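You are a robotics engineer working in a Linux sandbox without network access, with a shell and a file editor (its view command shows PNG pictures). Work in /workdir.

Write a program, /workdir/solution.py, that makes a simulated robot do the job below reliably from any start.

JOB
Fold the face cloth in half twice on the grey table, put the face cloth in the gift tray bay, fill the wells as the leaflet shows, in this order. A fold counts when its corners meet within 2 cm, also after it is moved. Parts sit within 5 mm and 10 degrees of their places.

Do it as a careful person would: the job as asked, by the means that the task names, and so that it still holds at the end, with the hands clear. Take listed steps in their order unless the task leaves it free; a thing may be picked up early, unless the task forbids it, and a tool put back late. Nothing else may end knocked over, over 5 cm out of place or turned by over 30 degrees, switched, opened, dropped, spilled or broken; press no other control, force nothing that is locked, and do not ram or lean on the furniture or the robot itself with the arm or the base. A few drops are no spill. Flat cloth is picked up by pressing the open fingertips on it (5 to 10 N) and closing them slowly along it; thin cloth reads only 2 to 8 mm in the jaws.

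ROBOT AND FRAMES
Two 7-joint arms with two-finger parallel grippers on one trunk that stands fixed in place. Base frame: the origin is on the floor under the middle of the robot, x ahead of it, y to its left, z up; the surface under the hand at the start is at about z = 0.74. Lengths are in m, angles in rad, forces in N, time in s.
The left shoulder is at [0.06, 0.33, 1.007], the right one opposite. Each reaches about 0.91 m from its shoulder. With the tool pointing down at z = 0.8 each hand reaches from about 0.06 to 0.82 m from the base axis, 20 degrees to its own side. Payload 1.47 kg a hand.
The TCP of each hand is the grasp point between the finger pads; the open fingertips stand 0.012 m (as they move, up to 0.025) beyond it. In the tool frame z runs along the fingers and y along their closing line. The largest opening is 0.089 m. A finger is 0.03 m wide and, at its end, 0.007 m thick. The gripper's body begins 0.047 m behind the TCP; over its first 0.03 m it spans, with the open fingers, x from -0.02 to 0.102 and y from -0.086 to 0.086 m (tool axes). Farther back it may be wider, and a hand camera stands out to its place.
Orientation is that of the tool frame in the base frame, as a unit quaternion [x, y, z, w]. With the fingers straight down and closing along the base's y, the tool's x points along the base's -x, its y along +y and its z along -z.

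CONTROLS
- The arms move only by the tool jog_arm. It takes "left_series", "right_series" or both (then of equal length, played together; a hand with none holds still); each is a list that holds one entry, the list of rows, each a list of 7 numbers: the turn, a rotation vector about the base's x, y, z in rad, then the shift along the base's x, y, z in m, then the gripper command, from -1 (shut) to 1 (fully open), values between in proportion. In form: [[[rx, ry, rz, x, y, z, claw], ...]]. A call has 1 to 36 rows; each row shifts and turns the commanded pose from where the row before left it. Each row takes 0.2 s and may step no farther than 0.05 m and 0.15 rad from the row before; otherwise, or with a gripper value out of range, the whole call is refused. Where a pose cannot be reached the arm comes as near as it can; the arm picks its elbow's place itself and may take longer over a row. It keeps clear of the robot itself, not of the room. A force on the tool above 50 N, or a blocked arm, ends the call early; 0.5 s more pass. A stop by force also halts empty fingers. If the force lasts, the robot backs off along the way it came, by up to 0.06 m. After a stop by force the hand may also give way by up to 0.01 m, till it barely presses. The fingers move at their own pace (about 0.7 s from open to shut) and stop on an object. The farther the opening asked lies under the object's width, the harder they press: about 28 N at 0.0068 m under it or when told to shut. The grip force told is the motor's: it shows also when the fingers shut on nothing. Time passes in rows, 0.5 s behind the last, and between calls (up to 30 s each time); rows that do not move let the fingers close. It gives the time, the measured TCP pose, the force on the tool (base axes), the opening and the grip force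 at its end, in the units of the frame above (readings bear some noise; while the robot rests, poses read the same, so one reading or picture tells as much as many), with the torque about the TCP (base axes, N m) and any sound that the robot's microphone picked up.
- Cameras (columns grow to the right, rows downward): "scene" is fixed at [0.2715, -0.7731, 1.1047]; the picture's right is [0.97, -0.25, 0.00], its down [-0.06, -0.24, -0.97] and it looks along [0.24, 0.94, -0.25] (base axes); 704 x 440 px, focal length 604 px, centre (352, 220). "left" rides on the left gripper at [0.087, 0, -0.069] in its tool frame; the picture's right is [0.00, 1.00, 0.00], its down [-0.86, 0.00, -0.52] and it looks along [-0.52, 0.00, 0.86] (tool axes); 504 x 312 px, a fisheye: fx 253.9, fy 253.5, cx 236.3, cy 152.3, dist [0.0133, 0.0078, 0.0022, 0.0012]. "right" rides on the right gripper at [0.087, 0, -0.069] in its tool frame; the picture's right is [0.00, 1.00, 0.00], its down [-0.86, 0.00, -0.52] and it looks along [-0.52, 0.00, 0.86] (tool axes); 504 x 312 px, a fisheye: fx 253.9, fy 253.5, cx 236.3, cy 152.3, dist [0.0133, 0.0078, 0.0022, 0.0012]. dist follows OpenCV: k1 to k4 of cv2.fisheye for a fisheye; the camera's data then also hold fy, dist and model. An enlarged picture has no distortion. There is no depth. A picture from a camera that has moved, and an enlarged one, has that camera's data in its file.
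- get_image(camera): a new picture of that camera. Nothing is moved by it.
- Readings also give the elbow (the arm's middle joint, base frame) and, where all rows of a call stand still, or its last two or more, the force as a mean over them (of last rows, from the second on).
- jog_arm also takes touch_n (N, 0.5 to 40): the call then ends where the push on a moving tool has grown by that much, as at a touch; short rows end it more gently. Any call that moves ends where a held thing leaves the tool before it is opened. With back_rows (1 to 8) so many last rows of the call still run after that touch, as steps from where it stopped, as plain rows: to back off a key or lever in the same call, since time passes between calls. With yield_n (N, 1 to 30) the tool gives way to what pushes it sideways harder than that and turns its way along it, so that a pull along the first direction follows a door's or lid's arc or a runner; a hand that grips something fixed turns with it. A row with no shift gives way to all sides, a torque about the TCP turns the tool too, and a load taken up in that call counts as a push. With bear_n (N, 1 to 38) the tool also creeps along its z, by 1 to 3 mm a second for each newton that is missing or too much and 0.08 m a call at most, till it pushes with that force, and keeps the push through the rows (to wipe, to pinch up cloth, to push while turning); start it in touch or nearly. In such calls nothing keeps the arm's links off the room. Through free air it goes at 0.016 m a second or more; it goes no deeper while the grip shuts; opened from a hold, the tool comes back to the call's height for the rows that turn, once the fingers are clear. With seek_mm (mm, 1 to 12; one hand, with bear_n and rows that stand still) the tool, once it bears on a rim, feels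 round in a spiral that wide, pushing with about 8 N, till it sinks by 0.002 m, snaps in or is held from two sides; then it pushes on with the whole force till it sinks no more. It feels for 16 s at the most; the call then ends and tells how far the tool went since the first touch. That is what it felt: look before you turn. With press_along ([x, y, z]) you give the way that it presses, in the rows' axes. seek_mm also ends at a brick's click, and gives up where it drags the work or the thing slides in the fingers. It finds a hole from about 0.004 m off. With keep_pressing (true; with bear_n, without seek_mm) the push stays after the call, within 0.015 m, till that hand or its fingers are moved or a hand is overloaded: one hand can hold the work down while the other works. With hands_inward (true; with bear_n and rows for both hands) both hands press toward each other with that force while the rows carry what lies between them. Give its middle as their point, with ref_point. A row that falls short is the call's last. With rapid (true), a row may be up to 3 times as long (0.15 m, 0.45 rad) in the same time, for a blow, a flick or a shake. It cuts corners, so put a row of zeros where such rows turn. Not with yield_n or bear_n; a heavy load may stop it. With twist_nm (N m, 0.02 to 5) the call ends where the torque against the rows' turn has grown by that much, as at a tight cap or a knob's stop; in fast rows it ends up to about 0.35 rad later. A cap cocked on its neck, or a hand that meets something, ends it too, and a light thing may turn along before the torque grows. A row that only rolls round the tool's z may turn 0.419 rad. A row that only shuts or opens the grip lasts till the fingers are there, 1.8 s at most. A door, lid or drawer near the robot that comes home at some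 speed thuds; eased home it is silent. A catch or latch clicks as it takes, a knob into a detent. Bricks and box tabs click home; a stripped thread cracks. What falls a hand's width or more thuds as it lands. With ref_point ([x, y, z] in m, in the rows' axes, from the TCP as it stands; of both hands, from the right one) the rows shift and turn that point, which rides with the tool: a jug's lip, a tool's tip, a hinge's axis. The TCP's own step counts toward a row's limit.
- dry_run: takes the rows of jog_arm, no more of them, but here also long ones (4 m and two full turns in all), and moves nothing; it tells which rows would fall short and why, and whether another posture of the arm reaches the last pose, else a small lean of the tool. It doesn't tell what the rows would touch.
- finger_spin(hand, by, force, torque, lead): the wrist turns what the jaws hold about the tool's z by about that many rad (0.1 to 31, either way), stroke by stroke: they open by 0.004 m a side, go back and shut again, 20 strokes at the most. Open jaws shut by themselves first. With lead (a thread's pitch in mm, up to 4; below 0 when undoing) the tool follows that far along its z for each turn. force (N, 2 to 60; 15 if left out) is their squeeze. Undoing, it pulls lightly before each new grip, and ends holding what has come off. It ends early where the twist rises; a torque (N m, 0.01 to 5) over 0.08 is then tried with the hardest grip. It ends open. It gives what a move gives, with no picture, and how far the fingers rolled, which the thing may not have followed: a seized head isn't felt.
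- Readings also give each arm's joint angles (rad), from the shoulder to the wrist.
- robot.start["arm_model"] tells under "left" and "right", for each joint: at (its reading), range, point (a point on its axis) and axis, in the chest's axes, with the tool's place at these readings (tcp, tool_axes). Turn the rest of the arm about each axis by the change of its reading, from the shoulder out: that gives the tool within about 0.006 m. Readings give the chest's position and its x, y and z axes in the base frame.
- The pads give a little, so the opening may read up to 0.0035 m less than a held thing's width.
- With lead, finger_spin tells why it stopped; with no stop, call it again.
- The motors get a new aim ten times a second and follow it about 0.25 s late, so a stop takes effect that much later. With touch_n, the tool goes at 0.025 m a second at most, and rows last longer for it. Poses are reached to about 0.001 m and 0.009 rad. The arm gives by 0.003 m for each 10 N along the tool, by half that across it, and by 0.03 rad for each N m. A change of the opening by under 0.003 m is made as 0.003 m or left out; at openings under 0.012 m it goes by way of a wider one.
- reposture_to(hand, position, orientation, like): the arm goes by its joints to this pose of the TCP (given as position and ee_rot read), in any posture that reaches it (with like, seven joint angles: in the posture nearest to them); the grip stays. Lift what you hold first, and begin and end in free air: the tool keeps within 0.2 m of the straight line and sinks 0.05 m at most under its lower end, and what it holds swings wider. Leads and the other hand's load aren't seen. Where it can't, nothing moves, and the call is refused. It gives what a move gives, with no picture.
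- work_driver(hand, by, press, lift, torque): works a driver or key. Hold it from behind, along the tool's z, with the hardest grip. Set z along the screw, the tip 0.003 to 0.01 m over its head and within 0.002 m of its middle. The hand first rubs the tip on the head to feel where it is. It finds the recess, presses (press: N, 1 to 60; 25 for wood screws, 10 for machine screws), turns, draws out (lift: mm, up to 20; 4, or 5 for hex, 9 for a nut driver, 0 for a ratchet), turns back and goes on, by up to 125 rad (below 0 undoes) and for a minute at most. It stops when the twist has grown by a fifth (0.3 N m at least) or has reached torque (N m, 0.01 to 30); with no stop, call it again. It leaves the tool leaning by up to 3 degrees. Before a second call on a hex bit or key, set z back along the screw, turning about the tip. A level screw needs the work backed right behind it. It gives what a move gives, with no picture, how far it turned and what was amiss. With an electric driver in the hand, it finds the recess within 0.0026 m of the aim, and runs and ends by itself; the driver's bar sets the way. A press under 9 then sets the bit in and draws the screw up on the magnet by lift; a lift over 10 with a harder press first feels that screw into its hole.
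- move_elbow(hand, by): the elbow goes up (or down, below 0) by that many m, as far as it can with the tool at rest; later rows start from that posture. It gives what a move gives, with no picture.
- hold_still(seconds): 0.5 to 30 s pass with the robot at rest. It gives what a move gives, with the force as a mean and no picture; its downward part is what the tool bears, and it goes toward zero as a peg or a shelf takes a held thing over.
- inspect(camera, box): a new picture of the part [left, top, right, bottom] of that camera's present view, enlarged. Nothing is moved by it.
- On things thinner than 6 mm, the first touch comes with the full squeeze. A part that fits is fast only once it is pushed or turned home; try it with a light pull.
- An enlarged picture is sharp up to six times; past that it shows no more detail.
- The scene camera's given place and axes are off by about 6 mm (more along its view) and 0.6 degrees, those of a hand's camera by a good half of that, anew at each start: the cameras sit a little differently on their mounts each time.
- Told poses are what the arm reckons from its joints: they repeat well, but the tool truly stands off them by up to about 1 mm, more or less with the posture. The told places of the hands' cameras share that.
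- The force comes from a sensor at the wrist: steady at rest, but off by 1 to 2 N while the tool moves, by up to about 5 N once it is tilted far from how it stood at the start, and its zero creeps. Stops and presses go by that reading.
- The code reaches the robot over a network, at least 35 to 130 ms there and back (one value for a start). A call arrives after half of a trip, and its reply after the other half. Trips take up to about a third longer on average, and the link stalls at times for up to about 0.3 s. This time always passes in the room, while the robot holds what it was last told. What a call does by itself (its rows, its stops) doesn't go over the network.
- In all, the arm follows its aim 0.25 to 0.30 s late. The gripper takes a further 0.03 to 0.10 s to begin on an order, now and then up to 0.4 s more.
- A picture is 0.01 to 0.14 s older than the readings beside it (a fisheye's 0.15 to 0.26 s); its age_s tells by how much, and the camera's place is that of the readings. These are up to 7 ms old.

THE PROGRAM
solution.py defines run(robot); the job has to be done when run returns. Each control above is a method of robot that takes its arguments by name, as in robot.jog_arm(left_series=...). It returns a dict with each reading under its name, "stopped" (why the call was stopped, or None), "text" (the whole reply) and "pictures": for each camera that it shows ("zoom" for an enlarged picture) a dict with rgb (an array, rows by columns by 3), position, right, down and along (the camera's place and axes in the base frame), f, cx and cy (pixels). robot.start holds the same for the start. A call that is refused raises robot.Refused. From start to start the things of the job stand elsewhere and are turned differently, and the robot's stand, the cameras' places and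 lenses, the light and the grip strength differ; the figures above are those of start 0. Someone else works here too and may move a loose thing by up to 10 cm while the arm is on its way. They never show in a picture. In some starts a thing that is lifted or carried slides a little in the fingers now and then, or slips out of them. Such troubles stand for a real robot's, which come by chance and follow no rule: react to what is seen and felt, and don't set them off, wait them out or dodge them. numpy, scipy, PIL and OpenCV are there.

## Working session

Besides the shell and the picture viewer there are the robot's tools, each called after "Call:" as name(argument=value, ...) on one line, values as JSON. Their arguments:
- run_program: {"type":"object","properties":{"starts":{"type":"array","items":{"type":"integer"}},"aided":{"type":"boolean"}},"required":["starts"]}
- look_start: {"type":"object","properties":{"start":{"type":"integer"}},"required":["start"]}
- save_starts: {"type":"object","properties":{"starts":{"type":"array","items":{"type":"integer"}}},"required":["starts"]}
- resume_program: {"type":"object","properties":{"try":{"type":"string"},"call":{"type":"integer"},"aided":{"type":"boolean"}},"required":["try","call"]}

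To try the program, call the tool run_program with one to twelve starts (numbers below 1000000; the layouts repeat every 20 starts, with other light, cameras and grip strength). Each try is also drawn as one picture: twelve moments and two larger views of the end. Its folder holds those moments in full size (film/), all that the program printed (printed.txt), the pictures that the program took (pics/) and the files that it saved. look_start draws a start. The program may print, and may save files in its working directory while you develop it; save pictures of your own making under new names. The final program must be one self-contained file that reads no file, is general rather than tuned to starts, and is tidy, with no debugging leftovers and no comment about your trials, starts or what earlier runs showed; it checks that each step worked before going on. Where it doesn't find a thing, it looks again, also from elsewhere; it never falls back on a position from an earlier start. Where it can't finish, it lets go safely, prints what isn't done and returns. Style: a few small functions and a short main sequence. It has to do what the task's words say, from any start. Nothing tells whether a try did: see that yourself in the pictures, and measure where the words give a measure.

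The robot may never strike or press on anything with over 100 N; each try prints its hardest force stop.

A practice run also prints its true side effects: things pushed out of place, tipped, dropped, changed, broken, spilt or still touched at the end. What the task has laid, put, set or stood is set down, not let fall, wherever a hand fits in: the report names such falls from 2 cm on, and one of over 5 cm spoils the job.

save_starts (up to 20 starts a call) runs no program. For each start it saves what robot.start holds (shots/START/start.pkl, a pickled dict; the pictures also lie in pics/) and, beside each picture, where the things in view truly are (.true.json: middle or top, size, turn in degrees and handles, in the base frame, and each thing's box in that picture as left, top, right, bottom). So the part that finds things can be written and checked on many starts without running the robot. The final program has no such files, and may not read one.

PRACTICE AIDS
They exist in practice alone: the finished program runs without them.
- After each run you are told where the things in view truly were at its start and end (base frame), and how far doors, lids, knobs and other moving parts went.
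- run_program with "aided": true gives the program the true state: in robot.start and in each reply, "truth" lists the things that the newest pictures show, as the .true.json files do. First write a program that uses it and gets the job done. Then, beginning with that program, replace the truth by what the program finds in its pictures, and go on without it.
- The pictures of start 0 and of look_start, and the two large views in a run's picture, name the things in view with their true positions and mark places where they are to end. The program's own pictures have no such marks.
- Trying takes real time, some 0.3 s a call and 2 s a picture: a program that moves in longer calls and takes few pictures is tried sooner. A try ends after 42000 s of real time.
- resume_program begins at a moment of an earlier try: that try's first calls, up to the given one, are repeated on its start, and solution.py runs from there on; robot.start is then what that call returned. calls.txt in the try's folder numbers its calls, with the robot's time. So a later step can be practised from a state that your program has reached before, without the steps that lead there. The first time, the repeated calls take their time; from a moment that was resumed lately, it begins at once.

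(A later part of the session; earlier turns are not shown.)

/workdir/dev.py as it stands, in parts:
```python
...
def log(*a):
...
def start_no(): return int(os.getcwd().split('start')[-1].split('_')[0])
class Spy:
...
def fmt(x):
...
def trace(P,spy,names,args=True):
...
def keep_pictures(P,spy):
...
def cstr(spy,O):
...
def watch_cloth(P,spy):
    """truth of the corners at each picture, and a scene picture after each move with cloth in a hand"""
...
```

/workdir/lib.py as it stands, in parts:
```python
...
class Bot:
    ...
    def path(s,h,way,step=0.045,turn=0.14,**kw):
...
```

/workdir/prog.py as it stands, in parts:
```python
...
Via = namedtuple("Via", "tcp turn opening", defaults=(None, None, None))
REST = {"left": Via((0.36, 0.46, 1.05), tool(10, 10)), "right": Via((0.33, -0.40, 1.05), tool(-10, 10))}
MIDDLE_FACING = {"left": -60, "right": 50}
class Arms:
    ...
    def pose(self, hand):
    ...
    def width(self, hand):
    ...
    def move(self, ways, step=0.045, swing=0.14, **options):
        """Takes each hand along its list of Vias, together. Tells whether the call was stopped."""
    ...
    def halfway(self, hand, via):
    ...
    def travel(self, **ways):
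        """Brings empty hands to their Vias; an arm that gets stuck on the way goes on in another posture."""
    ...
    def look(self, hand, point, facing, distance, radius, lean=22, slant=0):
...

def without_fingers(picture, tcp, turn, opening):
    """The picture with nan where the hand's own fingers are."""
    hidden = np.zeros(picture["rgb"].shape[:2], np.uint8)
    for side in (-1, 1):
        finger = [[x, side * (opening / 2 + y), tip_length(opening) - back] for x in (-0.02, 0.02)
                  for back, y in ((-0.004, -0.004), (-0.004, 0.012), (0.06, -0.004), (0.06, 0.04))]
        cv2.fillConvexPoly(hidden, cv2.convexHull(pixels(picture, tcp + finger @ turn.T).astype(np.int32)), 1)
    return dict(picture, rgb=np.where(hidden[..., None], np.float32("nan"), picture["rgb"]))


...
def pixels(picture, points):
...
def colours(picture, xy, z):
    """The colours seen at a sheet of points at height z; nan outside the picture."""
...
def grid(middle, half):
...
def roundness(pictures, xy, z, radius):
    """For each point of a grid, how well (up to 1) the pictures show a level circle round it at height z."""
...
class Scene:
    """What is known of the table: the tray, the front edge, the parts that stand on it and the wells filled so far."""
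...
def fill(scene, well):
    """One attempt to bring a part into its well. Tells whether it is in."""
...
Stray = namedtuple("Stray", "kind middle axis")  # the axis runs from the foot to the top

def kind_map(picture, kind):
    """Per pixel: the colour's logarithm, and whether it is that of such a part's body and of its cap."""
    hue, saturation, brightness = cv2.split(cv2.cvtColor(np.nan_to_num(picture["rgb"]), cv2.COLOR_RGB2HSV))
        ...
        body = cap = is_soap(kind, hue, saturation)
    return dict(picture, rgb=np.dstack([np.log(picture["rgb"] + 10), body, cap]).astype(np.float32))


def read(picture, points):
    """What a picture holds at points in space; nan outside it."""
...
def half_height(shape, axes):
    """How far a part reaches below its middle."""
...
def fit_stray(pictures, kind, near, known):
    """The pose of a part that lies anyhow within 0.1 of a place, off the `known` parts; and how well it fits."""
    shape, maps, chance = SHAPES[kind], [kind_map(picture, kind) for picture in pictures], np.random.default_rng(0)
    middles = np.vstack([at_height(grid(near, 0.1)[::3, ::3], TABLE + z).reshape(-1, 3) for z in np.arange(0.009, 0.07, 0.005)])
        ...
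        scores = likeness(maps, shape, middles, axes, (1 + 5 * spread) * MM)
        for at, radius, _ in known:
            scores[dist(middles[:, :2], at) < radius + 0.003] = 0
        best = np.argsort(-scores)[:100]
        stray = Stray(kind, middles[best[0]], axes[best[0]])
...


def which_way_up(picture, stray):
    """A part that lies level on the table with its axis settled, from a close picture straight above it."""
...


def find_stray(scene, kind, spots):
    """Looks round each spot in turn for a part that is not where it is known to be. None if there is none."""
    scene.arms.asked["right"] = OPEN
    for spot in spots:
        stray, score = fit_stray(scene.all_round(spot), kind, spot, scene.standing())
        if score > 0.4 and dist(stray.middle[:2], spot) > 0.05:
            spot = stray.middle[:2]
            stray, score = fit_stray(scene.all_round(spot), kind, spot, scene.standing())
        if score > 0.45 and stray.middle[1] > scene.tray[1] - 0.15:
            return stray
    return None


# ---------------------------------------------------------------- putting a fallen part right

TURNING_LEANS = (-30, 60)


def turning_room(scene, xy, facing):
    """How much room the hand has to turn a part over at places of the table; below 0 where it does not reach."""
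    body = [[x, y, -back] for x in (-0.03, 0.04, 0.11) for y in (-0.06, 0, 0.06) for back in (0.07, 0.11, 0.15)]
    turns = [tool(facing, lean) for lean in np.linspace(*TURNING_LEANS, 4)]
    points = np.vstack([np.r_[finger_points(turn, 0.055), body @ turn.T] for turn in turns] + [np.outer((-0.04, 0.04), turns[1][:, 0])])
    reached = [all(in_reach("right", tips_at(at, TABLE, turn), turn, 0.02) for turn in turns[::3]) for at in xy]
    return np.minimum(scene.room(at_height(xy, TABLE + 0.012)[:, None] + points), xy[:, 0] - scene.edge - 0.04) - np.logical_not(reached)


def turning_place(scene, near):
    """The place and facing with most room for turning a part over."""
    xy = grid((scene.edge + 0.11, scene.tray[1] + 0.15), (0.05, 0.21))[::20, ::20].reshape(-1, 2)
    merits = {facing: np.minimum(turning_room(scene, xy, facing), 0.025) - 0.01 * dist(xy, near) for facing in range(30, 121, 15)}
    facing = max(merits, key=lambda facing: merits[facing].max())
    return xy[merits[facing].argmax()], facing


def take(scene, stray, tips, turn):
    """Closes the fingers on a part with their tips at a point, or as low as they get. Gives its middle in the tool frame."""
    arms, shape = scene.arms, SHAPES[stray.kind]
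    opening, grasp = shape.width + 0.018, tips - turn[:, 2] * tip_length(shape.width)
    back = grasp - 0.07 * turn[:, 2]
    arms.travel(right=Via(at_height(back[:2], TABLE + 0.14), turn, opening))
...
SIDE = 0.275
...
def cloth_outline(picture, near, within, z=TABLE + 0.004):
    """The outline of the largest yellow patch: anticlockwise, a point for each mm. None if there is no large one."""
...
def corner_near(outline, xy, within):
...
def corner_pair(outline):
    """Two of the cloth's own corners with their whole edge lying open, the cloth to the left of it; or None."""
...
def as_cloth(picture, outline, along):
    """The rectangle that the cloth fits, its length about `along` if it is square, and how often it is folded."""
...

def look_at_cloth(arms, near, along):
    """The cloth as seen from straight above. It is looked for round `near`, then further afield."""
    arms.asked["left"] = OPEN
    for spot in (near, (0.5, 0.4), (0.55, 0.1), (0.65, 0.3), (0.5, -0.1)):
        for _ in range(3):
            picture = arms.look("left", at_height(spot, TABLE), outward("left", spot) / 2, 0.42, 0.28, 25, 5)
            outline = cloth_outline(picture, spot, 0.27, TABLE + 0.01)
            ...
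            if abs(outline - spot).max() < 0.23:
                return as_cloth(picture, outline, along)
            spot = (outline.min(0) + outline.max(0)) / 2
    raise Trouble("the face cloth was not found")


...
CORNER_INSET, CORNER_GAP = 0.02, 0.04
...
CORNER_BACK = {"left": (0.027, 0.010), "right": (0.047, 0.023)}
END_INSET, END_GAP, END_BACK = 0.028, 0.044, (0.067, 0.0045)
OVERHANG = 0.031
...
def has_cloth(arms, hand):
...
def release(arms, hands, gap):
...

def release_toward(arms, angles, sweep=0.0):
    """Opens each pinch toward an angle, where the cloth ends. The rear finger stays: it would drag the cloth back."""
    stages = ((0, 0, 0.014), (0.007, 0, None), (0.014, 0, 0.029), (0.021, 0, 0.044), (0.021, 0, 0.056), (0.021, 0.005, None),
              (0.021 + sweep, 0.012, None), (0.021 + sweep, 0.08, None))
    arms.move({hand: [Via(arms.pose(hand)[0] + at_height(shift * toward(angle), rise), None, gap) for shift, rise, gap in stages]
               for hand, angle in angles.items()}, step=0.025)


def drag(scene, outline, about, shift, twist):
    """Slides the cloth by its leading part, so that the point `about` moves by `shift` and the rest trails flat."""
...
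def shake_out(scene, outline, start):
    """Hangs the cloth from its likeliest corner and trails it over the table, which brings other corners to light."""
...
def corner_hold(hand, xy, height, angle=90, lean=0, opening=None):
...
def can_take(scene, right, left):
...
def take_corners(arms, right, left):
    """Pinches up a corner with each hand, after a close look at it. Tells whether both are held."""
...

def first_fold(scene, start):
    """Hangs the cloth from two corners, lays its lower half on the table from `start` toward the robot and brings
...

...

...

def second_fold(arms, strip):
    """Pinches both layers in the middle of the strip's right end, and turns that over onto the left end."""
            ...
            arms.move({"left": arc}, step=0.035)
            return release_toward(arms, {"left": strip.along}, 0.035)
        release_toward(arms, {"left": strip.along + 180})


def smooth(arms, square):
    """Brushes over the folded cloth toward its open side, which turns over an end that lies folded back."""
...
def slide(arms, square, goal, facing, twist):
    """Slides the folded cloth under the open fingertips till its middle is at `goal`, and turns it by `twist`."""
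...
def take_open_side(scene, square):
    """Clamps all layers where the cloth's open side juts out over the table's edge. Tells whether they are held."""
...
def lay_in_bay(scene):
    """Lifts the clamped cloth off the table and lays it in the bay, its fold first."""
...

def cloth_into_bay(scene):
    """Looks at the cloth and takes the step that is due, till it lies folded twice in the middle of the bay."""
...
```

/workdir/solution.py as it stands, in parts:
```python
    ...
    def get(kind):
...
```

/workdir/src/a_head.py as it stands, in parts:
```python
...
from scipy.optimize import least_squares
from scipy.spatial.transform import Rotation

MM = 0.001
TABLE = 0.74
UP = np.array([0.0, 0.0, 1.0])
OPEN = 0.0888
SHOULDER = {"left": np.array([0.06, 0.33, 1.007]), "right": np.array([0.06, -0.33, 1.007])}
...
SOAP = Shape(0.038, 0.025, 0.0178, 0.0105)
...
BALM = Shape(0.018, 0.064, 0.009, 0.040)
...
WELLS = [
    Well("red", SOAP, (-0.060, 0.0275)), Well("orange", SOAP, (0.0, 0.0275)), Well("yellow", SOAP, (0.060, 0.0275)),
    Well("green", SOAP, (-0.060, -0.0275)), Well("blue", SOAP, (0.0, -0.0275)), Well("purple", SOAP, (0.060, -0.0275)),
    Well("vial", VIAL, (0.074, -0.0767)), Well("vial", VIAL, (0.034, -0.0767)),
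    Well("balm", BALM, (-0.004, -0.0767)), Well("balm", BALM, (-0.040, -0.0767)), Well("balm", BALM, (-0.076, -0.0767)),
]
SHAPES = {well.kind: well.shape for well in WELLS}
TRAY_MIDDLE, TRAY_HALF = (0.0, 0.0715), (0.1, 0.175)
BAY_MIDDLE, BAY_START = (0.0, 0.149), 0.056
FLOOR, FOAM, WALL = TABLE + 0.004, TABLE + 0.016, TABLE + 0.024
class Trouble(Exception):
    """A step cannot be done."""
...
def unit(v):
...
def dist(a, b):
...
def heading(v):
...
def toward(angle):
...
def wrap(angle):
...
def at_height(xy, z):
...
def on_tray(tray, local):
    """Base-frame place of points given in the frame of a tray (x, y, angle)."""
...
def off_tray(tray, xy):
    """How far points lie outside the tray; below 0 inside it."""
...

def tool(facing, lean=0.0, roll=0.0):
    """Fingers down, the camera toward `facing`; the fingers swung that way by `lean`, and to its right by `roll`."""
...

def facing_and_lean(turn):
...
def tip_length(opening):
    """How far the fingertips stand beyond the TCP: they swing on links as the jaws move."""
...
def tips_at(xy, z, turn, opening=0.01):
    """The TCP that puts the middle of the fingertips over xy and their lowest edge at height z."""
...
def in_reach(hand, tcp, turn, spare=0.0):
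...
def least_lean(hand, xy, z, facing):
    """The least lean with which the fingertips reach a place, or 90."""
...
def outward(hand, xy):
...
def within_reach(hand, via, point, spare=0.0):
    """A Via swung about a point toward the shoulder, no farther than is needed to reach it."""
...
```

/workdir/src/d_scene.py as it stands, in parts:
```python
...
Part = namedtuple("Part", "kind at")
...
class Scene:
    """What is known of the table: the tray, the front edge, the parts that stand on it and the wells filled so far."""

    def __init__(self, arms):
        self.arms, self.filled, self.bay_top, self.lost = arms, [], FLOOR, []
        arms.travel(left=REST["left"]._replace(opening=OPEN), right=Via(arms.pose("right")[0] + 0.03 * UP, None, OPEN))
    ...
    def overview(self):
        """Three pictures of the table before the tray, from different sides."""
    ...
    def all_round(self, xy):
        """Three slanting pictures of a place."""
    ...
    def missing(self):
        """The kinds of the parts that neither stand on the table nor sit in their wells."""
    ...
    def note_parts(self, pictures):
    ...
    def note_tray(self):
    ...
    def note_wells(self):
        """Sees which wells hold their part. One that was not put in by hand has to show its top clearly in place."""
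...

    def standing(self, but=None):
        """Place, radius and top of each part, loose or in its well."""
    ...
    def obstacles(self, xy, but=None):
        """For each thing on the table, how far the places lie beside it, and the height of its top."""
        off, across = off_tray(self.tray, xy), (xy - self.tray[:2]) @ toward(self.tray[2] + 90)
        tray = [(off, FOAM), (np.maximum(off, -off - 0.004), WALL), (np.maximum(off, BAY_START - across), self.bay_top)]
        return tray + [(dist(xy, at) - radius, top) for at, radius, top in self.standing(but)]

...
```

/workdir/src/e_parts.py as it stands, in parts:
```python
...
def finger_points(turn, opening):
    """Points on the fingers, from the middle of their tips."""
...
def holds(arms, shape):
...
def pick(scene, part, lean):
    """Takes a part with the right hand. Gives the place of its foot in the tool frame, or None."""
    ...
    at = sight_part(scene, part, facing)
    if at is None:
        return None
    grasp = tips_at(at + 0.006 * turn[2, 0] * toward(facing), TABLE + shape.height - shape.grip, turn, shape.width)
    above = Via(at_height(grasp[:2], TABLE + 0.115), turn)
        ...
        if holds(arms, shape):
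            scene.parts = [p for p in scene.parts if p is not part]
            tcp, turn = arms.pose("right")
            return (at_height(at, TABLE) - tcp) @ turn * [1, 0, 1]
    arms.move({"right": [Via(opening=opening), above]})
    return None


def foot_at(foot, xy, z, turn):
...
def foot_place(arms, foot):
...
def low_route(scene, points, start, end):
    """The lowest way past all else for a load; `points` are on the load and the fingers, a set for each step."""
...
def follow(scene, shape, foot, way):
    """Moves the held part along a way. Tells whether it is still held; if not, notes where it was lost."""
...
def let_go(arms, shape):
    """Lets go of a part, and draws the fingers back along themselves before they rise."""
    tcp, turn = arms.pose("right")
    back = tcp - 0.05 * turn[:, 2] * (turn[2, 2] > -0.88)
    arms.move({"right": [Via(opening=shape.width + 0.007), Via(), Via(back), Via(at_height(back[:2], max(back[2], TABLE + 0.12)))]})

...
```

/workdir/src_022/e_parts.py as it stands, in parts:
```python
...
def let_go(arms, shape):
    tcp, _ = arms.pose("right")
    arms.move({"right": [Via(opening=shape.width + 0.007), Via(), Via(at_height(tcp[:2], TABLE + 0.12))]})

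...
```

```bash
cd /workdir; python3 - <<'E'
from sub import sub
sub('a_head.py','BAY_MIDDLE, BAY_START = (0.0, 0.149), 0.056','BAY_MIDDLE = (0.0, 0.149)')
sub('d_scene.py','self.arms, self.filled, self.bay_top, self.lost = arms, [], FLOOR, []','self.arms, self.filled, self.lost, self.cloth = arms, [], [], np.zeros((1, 2))')
sub('d_scene.py','''        off, across = off_tray(self.tray, xy), (xy - self.tray[:2]) @ toward(self.tray[2] + 90)
        tray = [(off, FOAM), (np.maximum(off, -off - 0.004), WALL), (np.maximum(off, BAY_START - across), self.bay_top)]
        return tray + [''','''        off, cloth = off_tray(self.tray, xy), KDTree(self.cloth).query(xy)[0] - 0.015
        things = [(off, FOAM), (np.maximum(off, -off - 0.004), WALL), (cloth, TABLE + 0.04)]
        return things + [''')
sub('d_scene.py','''    def standing(self''','''    def note_cloth(self, outline):
        middle = outline.mean(0)
        self.cloth = np.vstack([middle + scale * (outline[::20] - middle) for scale in (0.85, 0.5, 0.15)])

    def standing(self''')
sub('d_scene.py','''What is known of the table: the tray, the front edge, the parts that stand on it and the wells filled so far.''','''What is known of the table: tray, front edge, cloth, standing parts, filled wells and where parts were lost.''')
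sub('a_head.py','from scipy.spatial.transform','from scipy.spatial import KDTree\nfrom scipy.spatial.transform')
sub('a_head.py','''def tool(facing''','''def rims(radius, length, axis=UP):
    """Points on the two ends of a cylinder, from its middle."""
    ring = Rotation.align_vectors(axis, UP)[0].apply(at_height(radius * toward(np.arange(0, 360, 30.0)), 0))
    return np.r_[ring - length / 2 * axis, ring + length / 2 * axis]


def tool(facing''')
sub('e_parts.py','''    """Lets go of a part, and draws the fingers back along themselves before they rise."""
    tcp, turn = arms.pose("right")
    back = tcp - 0.05 * turn[:, 2] * (turn[2, 2] > -0.88)
    arms.move({"right": [Via(opening=shape.width + 0.007), Via(), Via(back), Via(at_height(back[:2], max(back[2], TABLE + 0.12)))]})''','''    tcp, _ = arms.pose("right")
    arms.move({"right": [Via(opening=shape.width + 0.007), Via(), Via(at_height(tcp[:2], TABLE + 0.12))]})''')
sub('e_parts.py','''    if at is None:
        return None
    grasp''','''    scene.parts = [p for p in scene.parts if p is not part]
    if at is None:
        return None
    grasp''')
sub('e_parts.py','''            scene.parts = [p for p in scene.parts if p is not part]
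            tcp''','''            tcp''')
sub('e_parts.py','''    arms.move({"right": [Via(opening=opening), above]})
    return None''','''    arms.move({"right": [Via(opening=opening), above]})
    scene.lost.insert(0, at)
    return None''')
sub('e_stray.py','''def kind_map(picture, kind):
    """Per pixel: the colour's logarithm, and whether it is that of such a part's body and of its cap."""''','''def kind_map(picture, kind, known):
    """Per pixel: the colour's logarithm, and whether it is that of such a part's body and of its cap; nan on known parts."""''')
sub('e_stray.py','''    return dict(picture, rgb=np.dstack([np.log(picture["rgb"] + 10), body, cap]).astype(np.float32))''','''    layers = np.dstack([np.log(picture["rgb"] + 10), body, cap]).astype(np.float32)
    layers[np.isnan(picture["rgb"][..., 0])] = np.nan
    bodies = [at_height(at, (TABLE + top) / 2) + rims(radius + 2 * MM, top - TABLE) for at, radius, top in known]
    return without(dict(picture, rgb=layers), bodies)''')
sub('e_stray.py','[kind_map(picture, kind) for','[kind_map(picture, kind, known) for')
sub('e_stray.py','''        for at, radius, _ in known:
            scores[dist(middles[:, :2], at) < radius + 0.003] = 0
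''','')
sub('c_see.py','''def without_fingers(picture, tcp, turn, opening):
    """The picture with nan where the hand's own fingers are."""
    hidden = np.zeros(picture["rgb"].shape[:2], np.uint8)
    for side in (-1, 1):
        finger = [[x, side * (opening / 2 + y), tip_length(opening) - back] for x in (-0.02, 0.02)
                  for back, y in ((-0.004, -0.004), (-0.004, 0.012), (0.06, -0.004), (0.06, 0.04))]
        cv2.fillConvexPoly(hidden, cv2.convexHull(pixels(picture, tcp + finger @ turn.T).astype(np.int32)), 1)
    return dict(picture, rgb=np.where(hidden[..., None], np.float32("nan"), picture["rgb"]))''','''def without(picture, bodies):
    """The picture with nan where it shows some convex bodies, each given by points."""
    hidden = np.zeros(picture["rgb"].shape[:2], np.uint8)
    for body in bodies:
        cv2.fillConvexPoly(hidden, cv2.convexHull(np.clip(pixels(picture, body), -2e4, 2e4).astype(np.int32)), 1)
    return dict(picture, rgb=np.where(hidden[..., None], np.float32("nan"), picture["rgb"]))


def without_fingers(picture, tcp, turn, opening):
    finger = np.array([[x, opening / 2 + y, tip_length(opening) - back] for x in (-0.02, 0.02)
                       for back, y in ((-0.004, -0.004), (-0.004, 0.012), (0.06, -0.004), (0.06, 0.04))])
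    return without(picture, [tcp + (finger * [1, side, 1]) @ turn.T for side in (-1, 1)])''')
s=open('src/e_stray.py').read()
a=s.index('def which_way_up')
s=s[:a]+'''def find_stray(scene, kind, spots):
    """Looks round each spot in turn for a part that is not among the known ones. None if there is none."""
    scene.arms.asked["right"] = OPEN
    for spot in spots:
        stray, score = fit_stray(scene.all_round(spot), kind, spot, scene.standing())
        if score > 0.35 and dist(stray.middle[:2], spot) > 0.05:
            spot = stray.middle[:2]
            stray, score = fit_stray(scene.all_round(spot), kind, spot, scene.standing())
        if score > 0.42 and stray.middle[1] > scene.tray[1] - 0.15:
            return stray
    return None


def shows_boss(picture, xy):
    """Whether the soap at a place shows the raised middle of its top side."""
    return roundness([picture], grid(xy, 0.03), TABLE + SOAP.height, 0.0075)[26:35, 26:35].max() > 0.25


def cap_side(picture, middle, axis):
    """1 if a lying balm's cap lies toward `axis`, else -1: the cap's edge shows as a thin dark line."""
    strip = grid((0, 0), (0.024, 0.005))
    light = colours(picture, middle[:2] + strip[..., :1] * axis[:2] + strip[..., 1:] * toward(heading(axis) + 90), TABLE + BALM.width)
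    line = np.median(cv2.morphologyEx(light.mean(2), cv2.MORPH_BLACKHAT, np.ones((5, 1))), 1)
    return 1 if line[-12:-3].max() > line[3:12].max() else -1


def settled(scene, stray):
    """The exact pose of a part that stands or lies on the bare table; None if it leans or rests on something."""
    shape = SHAPES[stray.kind]
    axis = UP * np.sign(stray.axis[2]) if abs(stray.axis[2]) > 0.7 else unit(stray.axis * [1, 1, 0])
    middle = at_height(stray.middle[:2], TABLE + half_height(shape, axis))
    if off_tray(scene.tray, middle[:2]) < shape.width / 2 or axis @ stray.axis < 0.85 or stray.middle[2] > middle[2] + 0.01:
        return None
    picture = scene.arms.look("right", middle + half_height(shape, axis) * UP, 20, 0.17, 0.05)
    if shape is SOAP and axis[2]:
        axis = UP if shows_boss(picture, middle[:2]) else -UP
    elif shape is BALM:
        axis = UP if axis[2] else axis * cap_side(picture, middle, axis)
    return Stray(stray.kind, middle, axis)


# ---------------------------------------------------------------- putting a fallen part right

TURNING_LEANS = (-30, 60)


def turning_room(scene, xy, facing):
    """How much room the hand has to tip a part over at places of the table; below 0 where it does not reach."""
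    body = [[x, y, -back] for x in (-0.03, 0.04, 0.11) for y in (-0.06, 0, 0.06) for back in (0.07, 0.11, 0.15)]
    turns = [tool(facing, lean) for lean in np.linspace(*TURNING_LEANS, 4)]
    points = np.vstack([np.r_[finger_points(turn, 0.055), body @ turn.T] for turn in turns] + [rims(0.012, 0.08, tool(facing)[:, 0])])
    reached = [all(in_reach("right", tips_at(at, TABLE, turn), turn, 0.02) for turn in turns[::3]) for at in xy]
    room = scene.room(at_height(xy, TABLE + 0.012)[:, None] + points)
    return np.minimum(room, xy[:, 0] - scene.edge - 0.04) - np.logical_not(reached)


def turning_place(scene, near):
    """The place and facing with most room for tipping a part over."""
    xy = grid((scene.edge + 0.115, scene.tray[1] + 0.15), (0.05, 0.21))[::15, ::15].reshape(-1, 2)
    merits = {facing: np.minimum(turning_room(scene, xy, facing), 0.03) - 0.01 * dist(xy, near) - 2e-4 * abs(facing - 80)
              for facing in range(65, 121, 15)}
    facing = max(merits, key=lambda facing: merits[facing].max())
    return xy[merits[facing].argmax()], facing


def take(scene, stray, tips, turn):
    """Closes the fingers on a part with their tips at a point, or as low as they get. Gives its middle in the tool frame."""
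    arms, shape = scene.arms, SHAPES[stray.kind]
    opening, grasp = shape.width + 0.018, tips - turn[:, 2] * tip_length(shape.width)
    arms.travel(right=Via(at_height(grasp[:2], TABLE + 0.14), turn, opening))
    arms.move({"right": [Via(at_height(grasp[:2], grasp[2] + 0.04), turn), Via()]})
    if arms.move({"right": [Via(grasp, turn)]}, touch_n=3):
        arms.move({"right": [Via(arms.pose("right")[0] + (MM + tip_length(shape.width) - tip_length(opening)) * UP)]})
    arms.move({"right": [Via(opening=0.0), Via()]})
    tcp, turn = arms.pose("right")
    return (stray.middle - tcp) @ turn * [1, 0, 1] if holds(arms, shape) else None


def best_hold(scene, stray):
    """The place of the fingertips and the turn that take a part across its axis with most room."""
    shape, upright = SHAPES[stray.kind], abs(stray.axis[2]) > 0.75
    depth = 0.003 if shape is SOAP else 0.0 if upright else shape.width / 2 + 0.003

    def hold(facing, shift):
        turn = tool(facing, min(least_lean("right", stray.middle[:2], TABLE + 0.03, facing), 30))
        turn = within_reach("right", Via(tips_at(stray.middle[:2], TABLE + 0.02, turn), turn), stray.middle).turn
        tips = stray.middle + shift * stray.axis + 0.015 * turn[2, 0] * at_height(toward(facing), 1)
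        room = scene.room(tips + finger_points(turn, shape.width + 0.018))
        return min(room, 0.006) - 0.1 * abs(shift) - 0.02 * turn[2, 2], tips - depth * UP, turn

    facings = range(-70, 121, 10) if upright else [f for f in heading(stray.axis) + np.arange(-360, 361, 180) if -90 < f < 130]
    shifts = (0,) if upright or shape is SOAP else (-0.02, -0.01, 0, 0.01 * (shape is BALM))
    return max((hold(facing, shift) for facing in facings for shift in shifts), key=lambda way: way[0])[1:]


def move_aside(scene, stray):
    """Takes a part as it lies and lays it where it can be tipped over. Gives the place where it is let go."""
    arms, shape = scene.arms, SHAPES[stray.kind]
    (tips, turn), (xy, facing) = best_hold(scene, stray), turning_place(scene, stray.middle[:2])
    middle = take(scene, stray, tips, turn)
    if middle is not None:
        slope = np.degrees(np.arctan2(stray.axis[2], stray.axis[:2] @ toward(facing_and_lean(turn)[0])))
        lean = np.clip(facing_and_lean(turn)[1] - ((slope + 45) % 90 - 45) * (shape is not SOAP), -5, 45)
        turns = turns_to(arms, tool(facing, lean), 8 + int(dist(xy, stray.middle[:2]) / 0.022))
        load = np.r_[finger_points(turn, shape.width) + tips - stray.middle, rims(shape.width / 2, shape.height, stray.axis)] @ turn
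        route = low_route(scene, np.array([load @ t.T for t in turns]), stray.middle[:2], xy)
        way = [foot_at(middle, place[:2], place[2] + 0.005, t) for place, t in zip(route, turns)]
        if follow(scene, shape, middle, [Via(arms.pose("right")[0] + 0.02 * UP)] + way):
            arms.move({"right": [foot_at(middle, xy, TABLE, turns[-1])]}, touch_n=3)
    let_go(arms, shape)
    return stray.middle[:2] if middle is None else foot_place(arms, middle)[:2]


def tip_over(scene, stray, facing):
    """Turns a part by a right angle, toward `facing` or away from it, so that its top rises. Gives its new pose or None."""
    arms, shape = scene.arms, SHAPES[stray.kind]
    way = 1 if stray.axis[2] or stray.axis[:2] @ toward(facing) > 0 else -1
    (first, last), ahead = TURNING_LEANS[::way], way * at_height(toward(facing), 0)
    axis = ahead if stray.axis[2] else UP
    before, after = half_height(shape, stray.axis), half_height(shape, axis)
    below, behind = (min(height - 0.002 - 0.015 * abs(np.sin(np.radians(lean))), 0.01) for height, lean in ((before, first), (after, last)))
    middle = take(scene, stray, stray.middle - below * UP - behind * ahead, tool(facing, first))
    arc = [] if middle is None else [
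        foot_at(middle, stray.middle[:2], TABLE + 0.007 + before * np.cos(a) + after * np.sin(a), tool(facing, lean))
        for a, lean in np.linspace((0, first), (np.pi / 2, last), 7)]
    turned = arc and follow(scene, shape, middle, arc)
    if turned:
        arms.move({"right": [Via(arc[-1].tcp - 0.012 * UP, arc[-1].turn)]}, touch_n=2)
    let_go(arms, shape)
    return Stray(stray.kind, at_height(stray.middle[:2], TABLE + after), axis) if turned else None


def stand_up(scene, kind, spots):
    """Finds a part round one of some spots and stands it upright on the table. Tells whether it stands."""
    for _ in range(7):
        stray = find_stray(scene, kind, spots)
        if stray is None:
            return False
        level = settled(scene, stray)
        if level is not None and level.axis[2] > 0:
            scene.parts.append(Part(kind, level.middle[:2]))
            return True
        facings = [] if level is None else (80, 95, 65, 110) if level.axis[2] else [heading(level.axis) % 180]
        facings = [f for f in facings if 50 < f < 130 and turning_room(scene, level.middle[None, :2], f)[0] > 0.004]
        place = stray.middle[:2] if facings else move_aside(scene, level or stray)
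        while facings and level is not None and level.axis[2] < 1:
            level = tip_over(scene, level, facings[0])
        spots = [place, *spots]
    return False


def tidy_up(scene):
    """Looks at everything afresh. Parts in new places are examined, and those astray are stood on the table again."""
    known = scene.parts
    scene.note_tray()
    scene.note_wells()
    scene.note_parts(scene.overview())
    for part in [p for p in scene.parts if all(p.kind != old.kind or dist(p.at, old.at) > 0.012 for old in known)]:
        scene.parts = [p for p in scene.parts if p is not part]
        if not stand_up(scene, part.kind, [part.at]):
            scene.parts.append(part)
    spots = [scene.tray[:2], *np.c_[np.full(3, scene.edge + 0.1), scene.tray[1] + [-0.04, 0.13, 0.3]],
             on_tray(scene.tray, BAY_MIDDLE), scene.tray[:2] + [-0.08, 0.36]]
    for kind in scene.missing():
        stand_up(scene, kind, scene.lost[:1] + spots)
    scene.lost = []


def clear_room(scene, below_y):
    """Moves the parts that would stand in the way of the folding further to the right."""
    for _ in range(10):
        in_way = [p for p in scene.parts if p.at[1] > below_y + 0.06 * (SHAPES[p.kind] is SOAP)]
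        if not in_way:
            return
        part = min(in_way, key=lambda p: p.at[1])
        foot = pick(scene, part, least_lean("right", part.at, TABLE + 0.03, outward("right", part.at)))
        if foot is None or not set_down(scene, part.kind, foot, free_spot(scene, part.at, below_y - 0.01)):
            tidy_up(scene)
'''
open('src/e_stray.py','w').write(s)

# cloth
s=open('src/f_cloth.py').read()
a=s.index('def first_fold'); b=s.index('def second_fold')
s=s[:a]+'''def spread(start, span, *stations, lean=0):
    """The ways of both hands, `span` apart, through stations given as (distance ahead of `start`, height)."""
    return {hand: [corner_hold(hand, start + [x, span * (hand == "left")], height, lean=lean) for x, height in stations]
            for hand in SHOULDER}


def both_hold(arms):
    return all(has_cloth(arms, hand) for hand in SHOULDER)


def lay_lower_half(arms, start):
    """Hangs the cloth taut from the held corners and lays its lower half on the table, from `start` toward the robot.
    Gives the distance of the hands and the places of the lower corners, or None."""
    span = 0.75 * SIDE
    rise = {hand: [Via(arms.pose(hand)[0] + 0.03 * UP)] + way for hand, way in spread(start, span, (0, 0.15), (0.03, 0.29)).items()}
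    if arms.move(rise, step=0.04) or not both_hold(arms):
        return None
    before = arms.pose("left")[0]
    taut = arms.move({"left": [Via(before + [0, 0.07, 0])]}, touch_n=2)
    span += arms.pose("left")[0][1] - before[1] - 0.005
    if not taut or not both_hold(arms):
        return None
    arms.move(spread(start, span, (0.04, 0.255), (-0.04, 0.21), (-0.11, 0.15), (-0.185, 0.085)), step=0.03)
    arms.move(spread(start, span, (-0.14, 0.095), (-0.11, 0.09), (-0.11, 0.09), lean=15), step=0.03)
    lower = {}
    for hand in SHOULDER:
        xy = start + [0.015, span + 0.014 if hand == "left" else -0.014]
        corner = corner_near(cloth_outline(arms.picture(hand, at_height(xy, TABLE), 0.1), xy, 0.1), xy, 0.05)
        if corner is None or not both_hold(arms):
            return None
        lower[hand] = corner.at
    return span, lower


def first_fold(arms, start):
    """Brings the held corners down on the lower ones and lets go; if those cannot be laid out, at least well on the table."""
    laid = lay_lower_half(arms, start) or both_hold(arms) and lay_lower_half(arms, start)
    if not laid:
        arms.move(spread(start, 0.75 * SIDE, (0, 0.1), (0.04, 0.04)), step=0.03)
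        return release(arms, SHOULDER, CORNER_GAP)
    span, lower = laid
    angle = heading(lower["left"] - lower["right"])
    ahead, inward = toward(angle - 90), {"right": toward(angle), "left": -toward(angle)}
    goal = {hand: lower[hand] - back * ahead + inset * inward[hand] for hand, (back, inset) in CORNER_BACK.items()}
    excess = max(dist(*goal.values()) - span - 0.006, 0)
    arms.move({hand: [corner_hold(hand, goal[hand] + excess / 2 * inward[hand] - back * ahead, height, angle)
                      for back, height in ((0.025, 0.06), (0.005, 0.03), (0, 0.012))] for hand in goal}, step=0.025)
    release(arms, SHOULDER, 0.018)


def open_and_fold(scene, cloth, start):
    """One step toward the first fold: shakes the cloth out, drags it within reach or folds it. Gives its new place."""
    arms, pair = scene.arms, corner_pair(cloth.outline)
    if pair is None:
        return shake_out(scene, cloth.outline, start)
    if not can_take(scene, *pair):
        twist = np.clip(wrap(80 - heading(pair[1].at - pair[0].at)), -45, 45)
        return drag(scene, cloth.outline, pair[0].at, start + [-0.01, -0.015] - pair[0].at, twist)
    if take_corners(arms, *pair):
        first_fold(arms, start)
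    else:
        release(arms, SHOULDER, CORNER_GAP)
    arms.travel(right=REST["right"])
    return start + [-0.05, 0.12]


'''+s[b:]
a=s.index('def cloth_into_bay')
s=s[:a]+'''def make_room(scene, start):
    """Accounts for all parts, lifting the cloth aside if one may be under it, and clears them off the folding place."""
    cloth = look_at_cloth(scene, start + [0.06, 0.04], 90)
    if scene.missing():
        scene.arms.travel(left=REST["left"])
        scene.note_parts(scene.overview() + scene.all_round(scene.tray[:2] + [-0.18, 0.28]))
    if scene.missing():
        scene.arms.travel(right=REST["right"])
        scene.lost = [cloth.middle]
        cloth = look_at_cloth(scene, shake_out(scene, cloth.outline, start + [0, 0.13]), 90)
    scene.arms.travel(left=REST["left"])
    if scene.missing():
        tidy_up(scene)
    clear_room(scene, start[1] - 0.12)
    scene.arms.travel(right=REST["right"]._replace(opening=OPEN))
    return cloth.middle


def cloth_into_bay(scene):
    """Looks at the cloth and takes the step that is due, till it lies folded twice in the middle of the bay."""
    arms = scene.arms
    start = np.array([scene.edge + 0.145, scene.tray[1] + 0.355])
    near, along, smoothed = make_room(scene, start), 90, False
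    for _ in range(24):
        cloth = look_at_cloth(scene, near, along)
        near, along, bay = cloth.middle, cloth.along, on_tray(scene.tray, BAY_MIDDLE)
        brink = np.array([scene.edge + cloth.length / 2 - OVERHANG, min(0.58, start[1] + 0.39)])
        if cloth.folds == 2 and cloth.ragged and not smoothed:
            smooth(arms, cloth)
        elif cloth.folds == 0 or cloth.ragged:
            near, along = open_and_fold(scene, cloth, start), 90
        elif cloth.folds == 1:
            second_fold(arms, cloth)
        elif dist(near, bay) < 0.014:
            arms.travel(left=REST["left"])
            return True
        elif dist(near, bay) < 0.06:
            slide(arms, cloth, bay, (along + 45) % 90 - 45, (scene.tray[2] - along + 45) % 90 - 45)
        elif abs(near[0] - brink[0]) > 0.007 or abs(near[1] - brink[1]) > 0.03 or abs(wrap(along - 180)) > 8:
            slide(arms, cloth, brink, along % 360 - 180, 180 - along % 360)
            near, along = brink, 180
        else:
            scene.note_tray()
            arms.travel(right=REST["right"])
            if take_open_side(scene, cloth):
                lay_in_bay(scene)
                near, along = on_tray(scene.tray, BAY_MIDDLE), scene.tray[2] + 90
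        smoothed = cloth.ragged
    raise Trouble("the face cloth would not fold")
'''
open('src/f_cloth.py','w').write(s)
sub('f_cloth.py','''def look_at_cloth(arms, near, along):
    """The cloth as seen from straight above. It is looked for round `near`, then further afield."""
    arms.asked["left"] = OPEN''','''def look_at_cloth(scene, near, along):
    """The cloth as seen from straight above. It is looked for round `near`, then further afield."""
    scene.arms.asked["left"] = OPEN''')
sub('f_cloth.py','''picture = arms.look("left", at_height(spot, TABLE), outward''','''picture = scene.arms.look("left", at_height(spot, TABLE), outward''')
sub('f_cloth.py','''                return as_cloth(picture, outline, along)
            spot''','''                scene.note_cloth(outline)
                return as_cloth(picture, outline, along)
            spot''')
sub('f_cloth.py','''def release_toward(arms, angles, sweep=0.0):
    """Opens each pinch toward an angle, where the cloth ends. The rear finger stays: it would drag the cloth back."""''','''def release_toward(arms, angle, sweep=0.0):
    """Opens the left pinch toward an angle, where the cloth ends. The rear finger stays: it would drag the cloth back."""''')
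sub('f_cloth.py','''    arms.move({hand: [Via(arms.pose(hand)[0] + at_height(shift * toward(angle), rise), None, gap) for shift, rise, gap in stages]
               for hand, angle in angles.items()}, step=0.025)''','''    tcp, _ = arms.pose("left")
    arms.move({"left": [Via(tcp + at_height(shift * toward(angle), rise), None, gap) for shift, rise, gap in stages]}, step=0.025)''')
sub('f_cloth.py','release_toward(arms, {"left": strip.along}, 0.035)','release_toward(arms, strip.along, 0.035)')
sub('f_cloth.py','release_toward(arms, {"left": strip.along + 180})','release_toward(arms, strip.along + 180)')
sub('f_cloth.py','END_BACK = 0.028, 0.044, (0.067, 0.0045)','END_BACK = 0.028, 0.044, (0.064, 0.0045)')
sub('b_arms.py','"right": Via((0.33, -0.40, 1.05), tool(-10, 10))','"right": Via((0.45, -0.43, 1.1), tool(-10, 10))')
E
cat > src/z_main.py <<'E'


# ---------------------------------------------------------------- the job

def let_go_safely(arms):
    """Lowers what the hands hold till it rests, opens them and lifts them clear."""
    for hand in SHOULDER:
        if arms.asked[hand] == 0:
            arms.move({hand: [Via(at_height(arms.pose(hand)[0][:2], TABLE + 0.035))]}, touch_n=3)
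            release(arms, [hand], max(0.04, arms.width(hand) + 0.01))
    for hand in SHOULDER:
        tcp, _ = arms.pose(hand)
        arms.move({hand: [Via(at_height(tcp[:2], max(tcp[2], TABLE + 0.2)))]})
    arms.move({hand: [arms.halfway(hand, REST[hand]), REST[hand]] for hand in SHOULDER})


def attempt(arms, step, *arguments):
    """Runs a step. If it runs into trouble, says so, lets go safely and gives None."""
    try:
        return step(*arguments)
    except (Trouble, arms.robot.Refused) as trouble:
        print(f"{step.__name__}: {trouble}")
        let_go_safely(arms)
        return None


def fill_wells(scene):
    """Fills the wells in the leaflet's order, tidying up after each mishap, and checks them all at the end."""
    failures = dict.fromkeys(WELLS, 0)
    for _ in range(3):
        for well in WELLS:
            while well not in scene.filled and failures[well] < 5:
                if not attempt(scene.arms, fill, scene, well):
                    failures[well] += 1
                    attempt(scene.arms, tidy_up, scene)
        attempt(scene.arms, scene.note_wells)
        if len(scene.filled) == len(WELLS):
            return


def run(robot):
    arms = Arms(robot)
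    scene = attempt(arms, Scene, arms) or attempt(arms, Scene, arms)
    if scene is None:
        return print("Not done: nothing was begun, as the table could not be surveyed.")
    if not any(attempt(arms, cloth_into_bay, scene) for _ in range(2)):
        print("Not done: the face cloth does not lie folded in the bay.")
    fill_wells(scene)
    for well in WELLS:
        if well not in scene.filled:
            print(f"Not done: a well lacks its part ({well.kind}).")
    let_go_safely(arms)
E
sh build.sh; python3 -m pyflakes prog.py 2>&1 | head; wc prog.py
```

```text
python3.13: No module named pyflakes
 1441  9305 73518 prog.py
```

```bash
cd /workdir; cat >> dev.py <<'E'

def kind_of(n): return 'vial' if 'vial' in n else 'balm' if 'balm' in n else n.split()[0] if 'guest' in n else None
def nearest(spy,kind,xy):
    c=[t for t in spy.truth or [] if kind_of(t['name'])==kind]
    return min(c,key=lambda t:np.linalg.norm(np.array(t['centre'][:2])-xy[:2])) if c else None
def sstr(P,spy,s):
    if s is None: return 'None'
    t=nearest(spy,s.kind,s.middle)
    out='%s at %s tilt %d head %d'%(s.kind,np.rint((s.middle-[0,0,.74])*1000).astype(int),np.degrees(np.arccos(np.clip(s.axis[2],-1,1))),P.heading(s.axis))
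    return out+(' | true tilt %d yaw %d err %s'%(t['tilt'],t['yaw'],np.rint((s.middle-t['centre'])*1000).astype(int)) if t else ' | no truth')
def watch_strays(P,spy):
    def wrap(n,show):
        f=getattr(P,n)
        @functools.wraps(f)
        def g(*a,**k):
            n0=spy.n; r=f(*a,**k); log('%d-%d t=%.0f %s'%(n0,spy.n,spy.t,n),show(r,*a)); return r
        setattr(P,n,g)
    def fit(r,pics,kind,near,known):
        pickle.dump((kind,near,known),open('fit_%03d.pkl'%spy.n,'wb')); return '%.2f '%r[1]+sstr(P,spy,r[0])
    wrap('fit_stray',fit)
    wrap('settled',lambda r,*a:sstr(P,spy,r))
    wrap('move_aside',lambda r,*a:fmt(r))
    wrap('take',lambda r,sc,*a:'%s w%.1f %s'%(fmt(r),sc.arms.width('right')*1000,P.facing_and_lean(sc.arms.pose('right')[1]).round()))
    wrap('tip_over',lambda r,sc,s,f:'facing %d -> %s'%(f,r is not None))
    wrap('stand_up',lambda r,sc,k,s:'%s %s'%(k,r))
    wrap('tidy_up',lambda r,sc:'filled %d missing %s'%(len(sc.filled),sc.missing()))
    wrap('fill',lambda r,sc,w:'%s %s'%(w.kind,r))
    f=P.Scene.note_wells
    def note_wells(self):
        b=set(self.filled); f(self); a=set(self.filled); spy.scene=self
        if a!=b: log('%d note_wells lost %s gained %s'%(spy.n,[w.kind for w in b-a],[w.kind for w in a-b]))
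    P.Scene.note_wells=note_wells
    r=P.Arms.reposture
    def rp(self,hand,via): log('REPOSTURE',spy.n,hand); r(self,hand,via)
    P.Arms.reposture=rp
def report(P,spy):
    tr=[t for t in spy.truth or [] if t['name']=='gift tray']
    if not tr: return log('no tray in view')
    a=tr[0]['yaw']-90; a=(a+90)%180-90; tray=np.r_[np.array(tr[0]['centre'][:2])-.0715*P.toward(a+90),a]; out=[]
    for w in P.WELLS:
        xy=P.on_tray(tray,w.at); t=nearest(spy,w.kind,xy)
        out.append('%s %s'%(w.kind[:3],'?' if t is None else '%d/%d/%d'%(P.dist(t['centre'][:2],xy)*1000,t['foot_top_z'][0]*1000-744,t['tilt'])))
    log('END t=%.0f'%spy.t,' '.join(out))
def induce(P,spy,s,soaps=2,tall=3):
    """practice only: let some parts fall on their way"""
    rng=np.random.default_rng(s); todo=set([*rng.choice(6,soaps,False),*6+rng.choice(5,tall,False)]); fill,follow=P.fill,P.follow; on=[False]
    @functools.wraps(fill)
    def f(scene,well):
        i=P.WELLS.index(well); on[0]=i in todo; todo.discard(i)
        try: return fill(scene,well)
        finally: on[0]=False
    def g(scene,shape,foot,way):
        if not on[0]: return follow(scene,shape,foot,way)
        on[0]=False; k=int(rng.integers(2,len(way)+1)); gap=shape.width+.014
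        if k>=len(way)-1: way=way+[way[-1]._replace(tcp=way[-1].tcp+P.at_height(rng.normal(0,.005,2),0)),P.Via(),P.Via(opening=gap),P.Via()]
        else: way=way[:k]+[way[k]._replace(opening=gap),way[k+1]]
        scene.arms.move({'right':way},step=.03); scene.lost.insert(0,P.foot_place(scene.arms,foot)[:2]); log('DROP',spy.n,k,fmt(P.foot_place(scene.arms,foot))); return False
    P.fill,P.follow=f,g
E
cat > solution.py <<'E'
import sys; sys.path.insert(0,'/workdir')
import prog as P, dev
from dev import *
def run(robot):
    spy=Spy(robot); s=start_no(); keep_pictures(P,spy); watch_cloth(P,spy); watch_strays(P,spy)
    trace(P,spy,'first_fold shake_out drag second_fold smooth slide take_open_side lay_in_bay make_room',args=False)
    f=P.look_at_cloth
    def g(*a):
        c=f(*a); log('   pic',spy.n,'F%d R%d %d %d a%d'%(c.folds,c.ragged,c.length*1000,c.width*1000,c.along),cstr(spy,spy.O)); return c
    P.look_at_cloth=g
    if s in FULL: P.run(spy)
    else:
        induce(P,spy,s); arms=P.Arms(spy); scene=P.Scene(arms)
        P.look_at_cloth(scene,scene.tray[:2]+[-.08,.39],90); arms.travel(left=P.REST['left']); P.fill_wells(scene)
    report(P,spy)
FULL=(114,106,109)
E
```

```text
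(no output)
```

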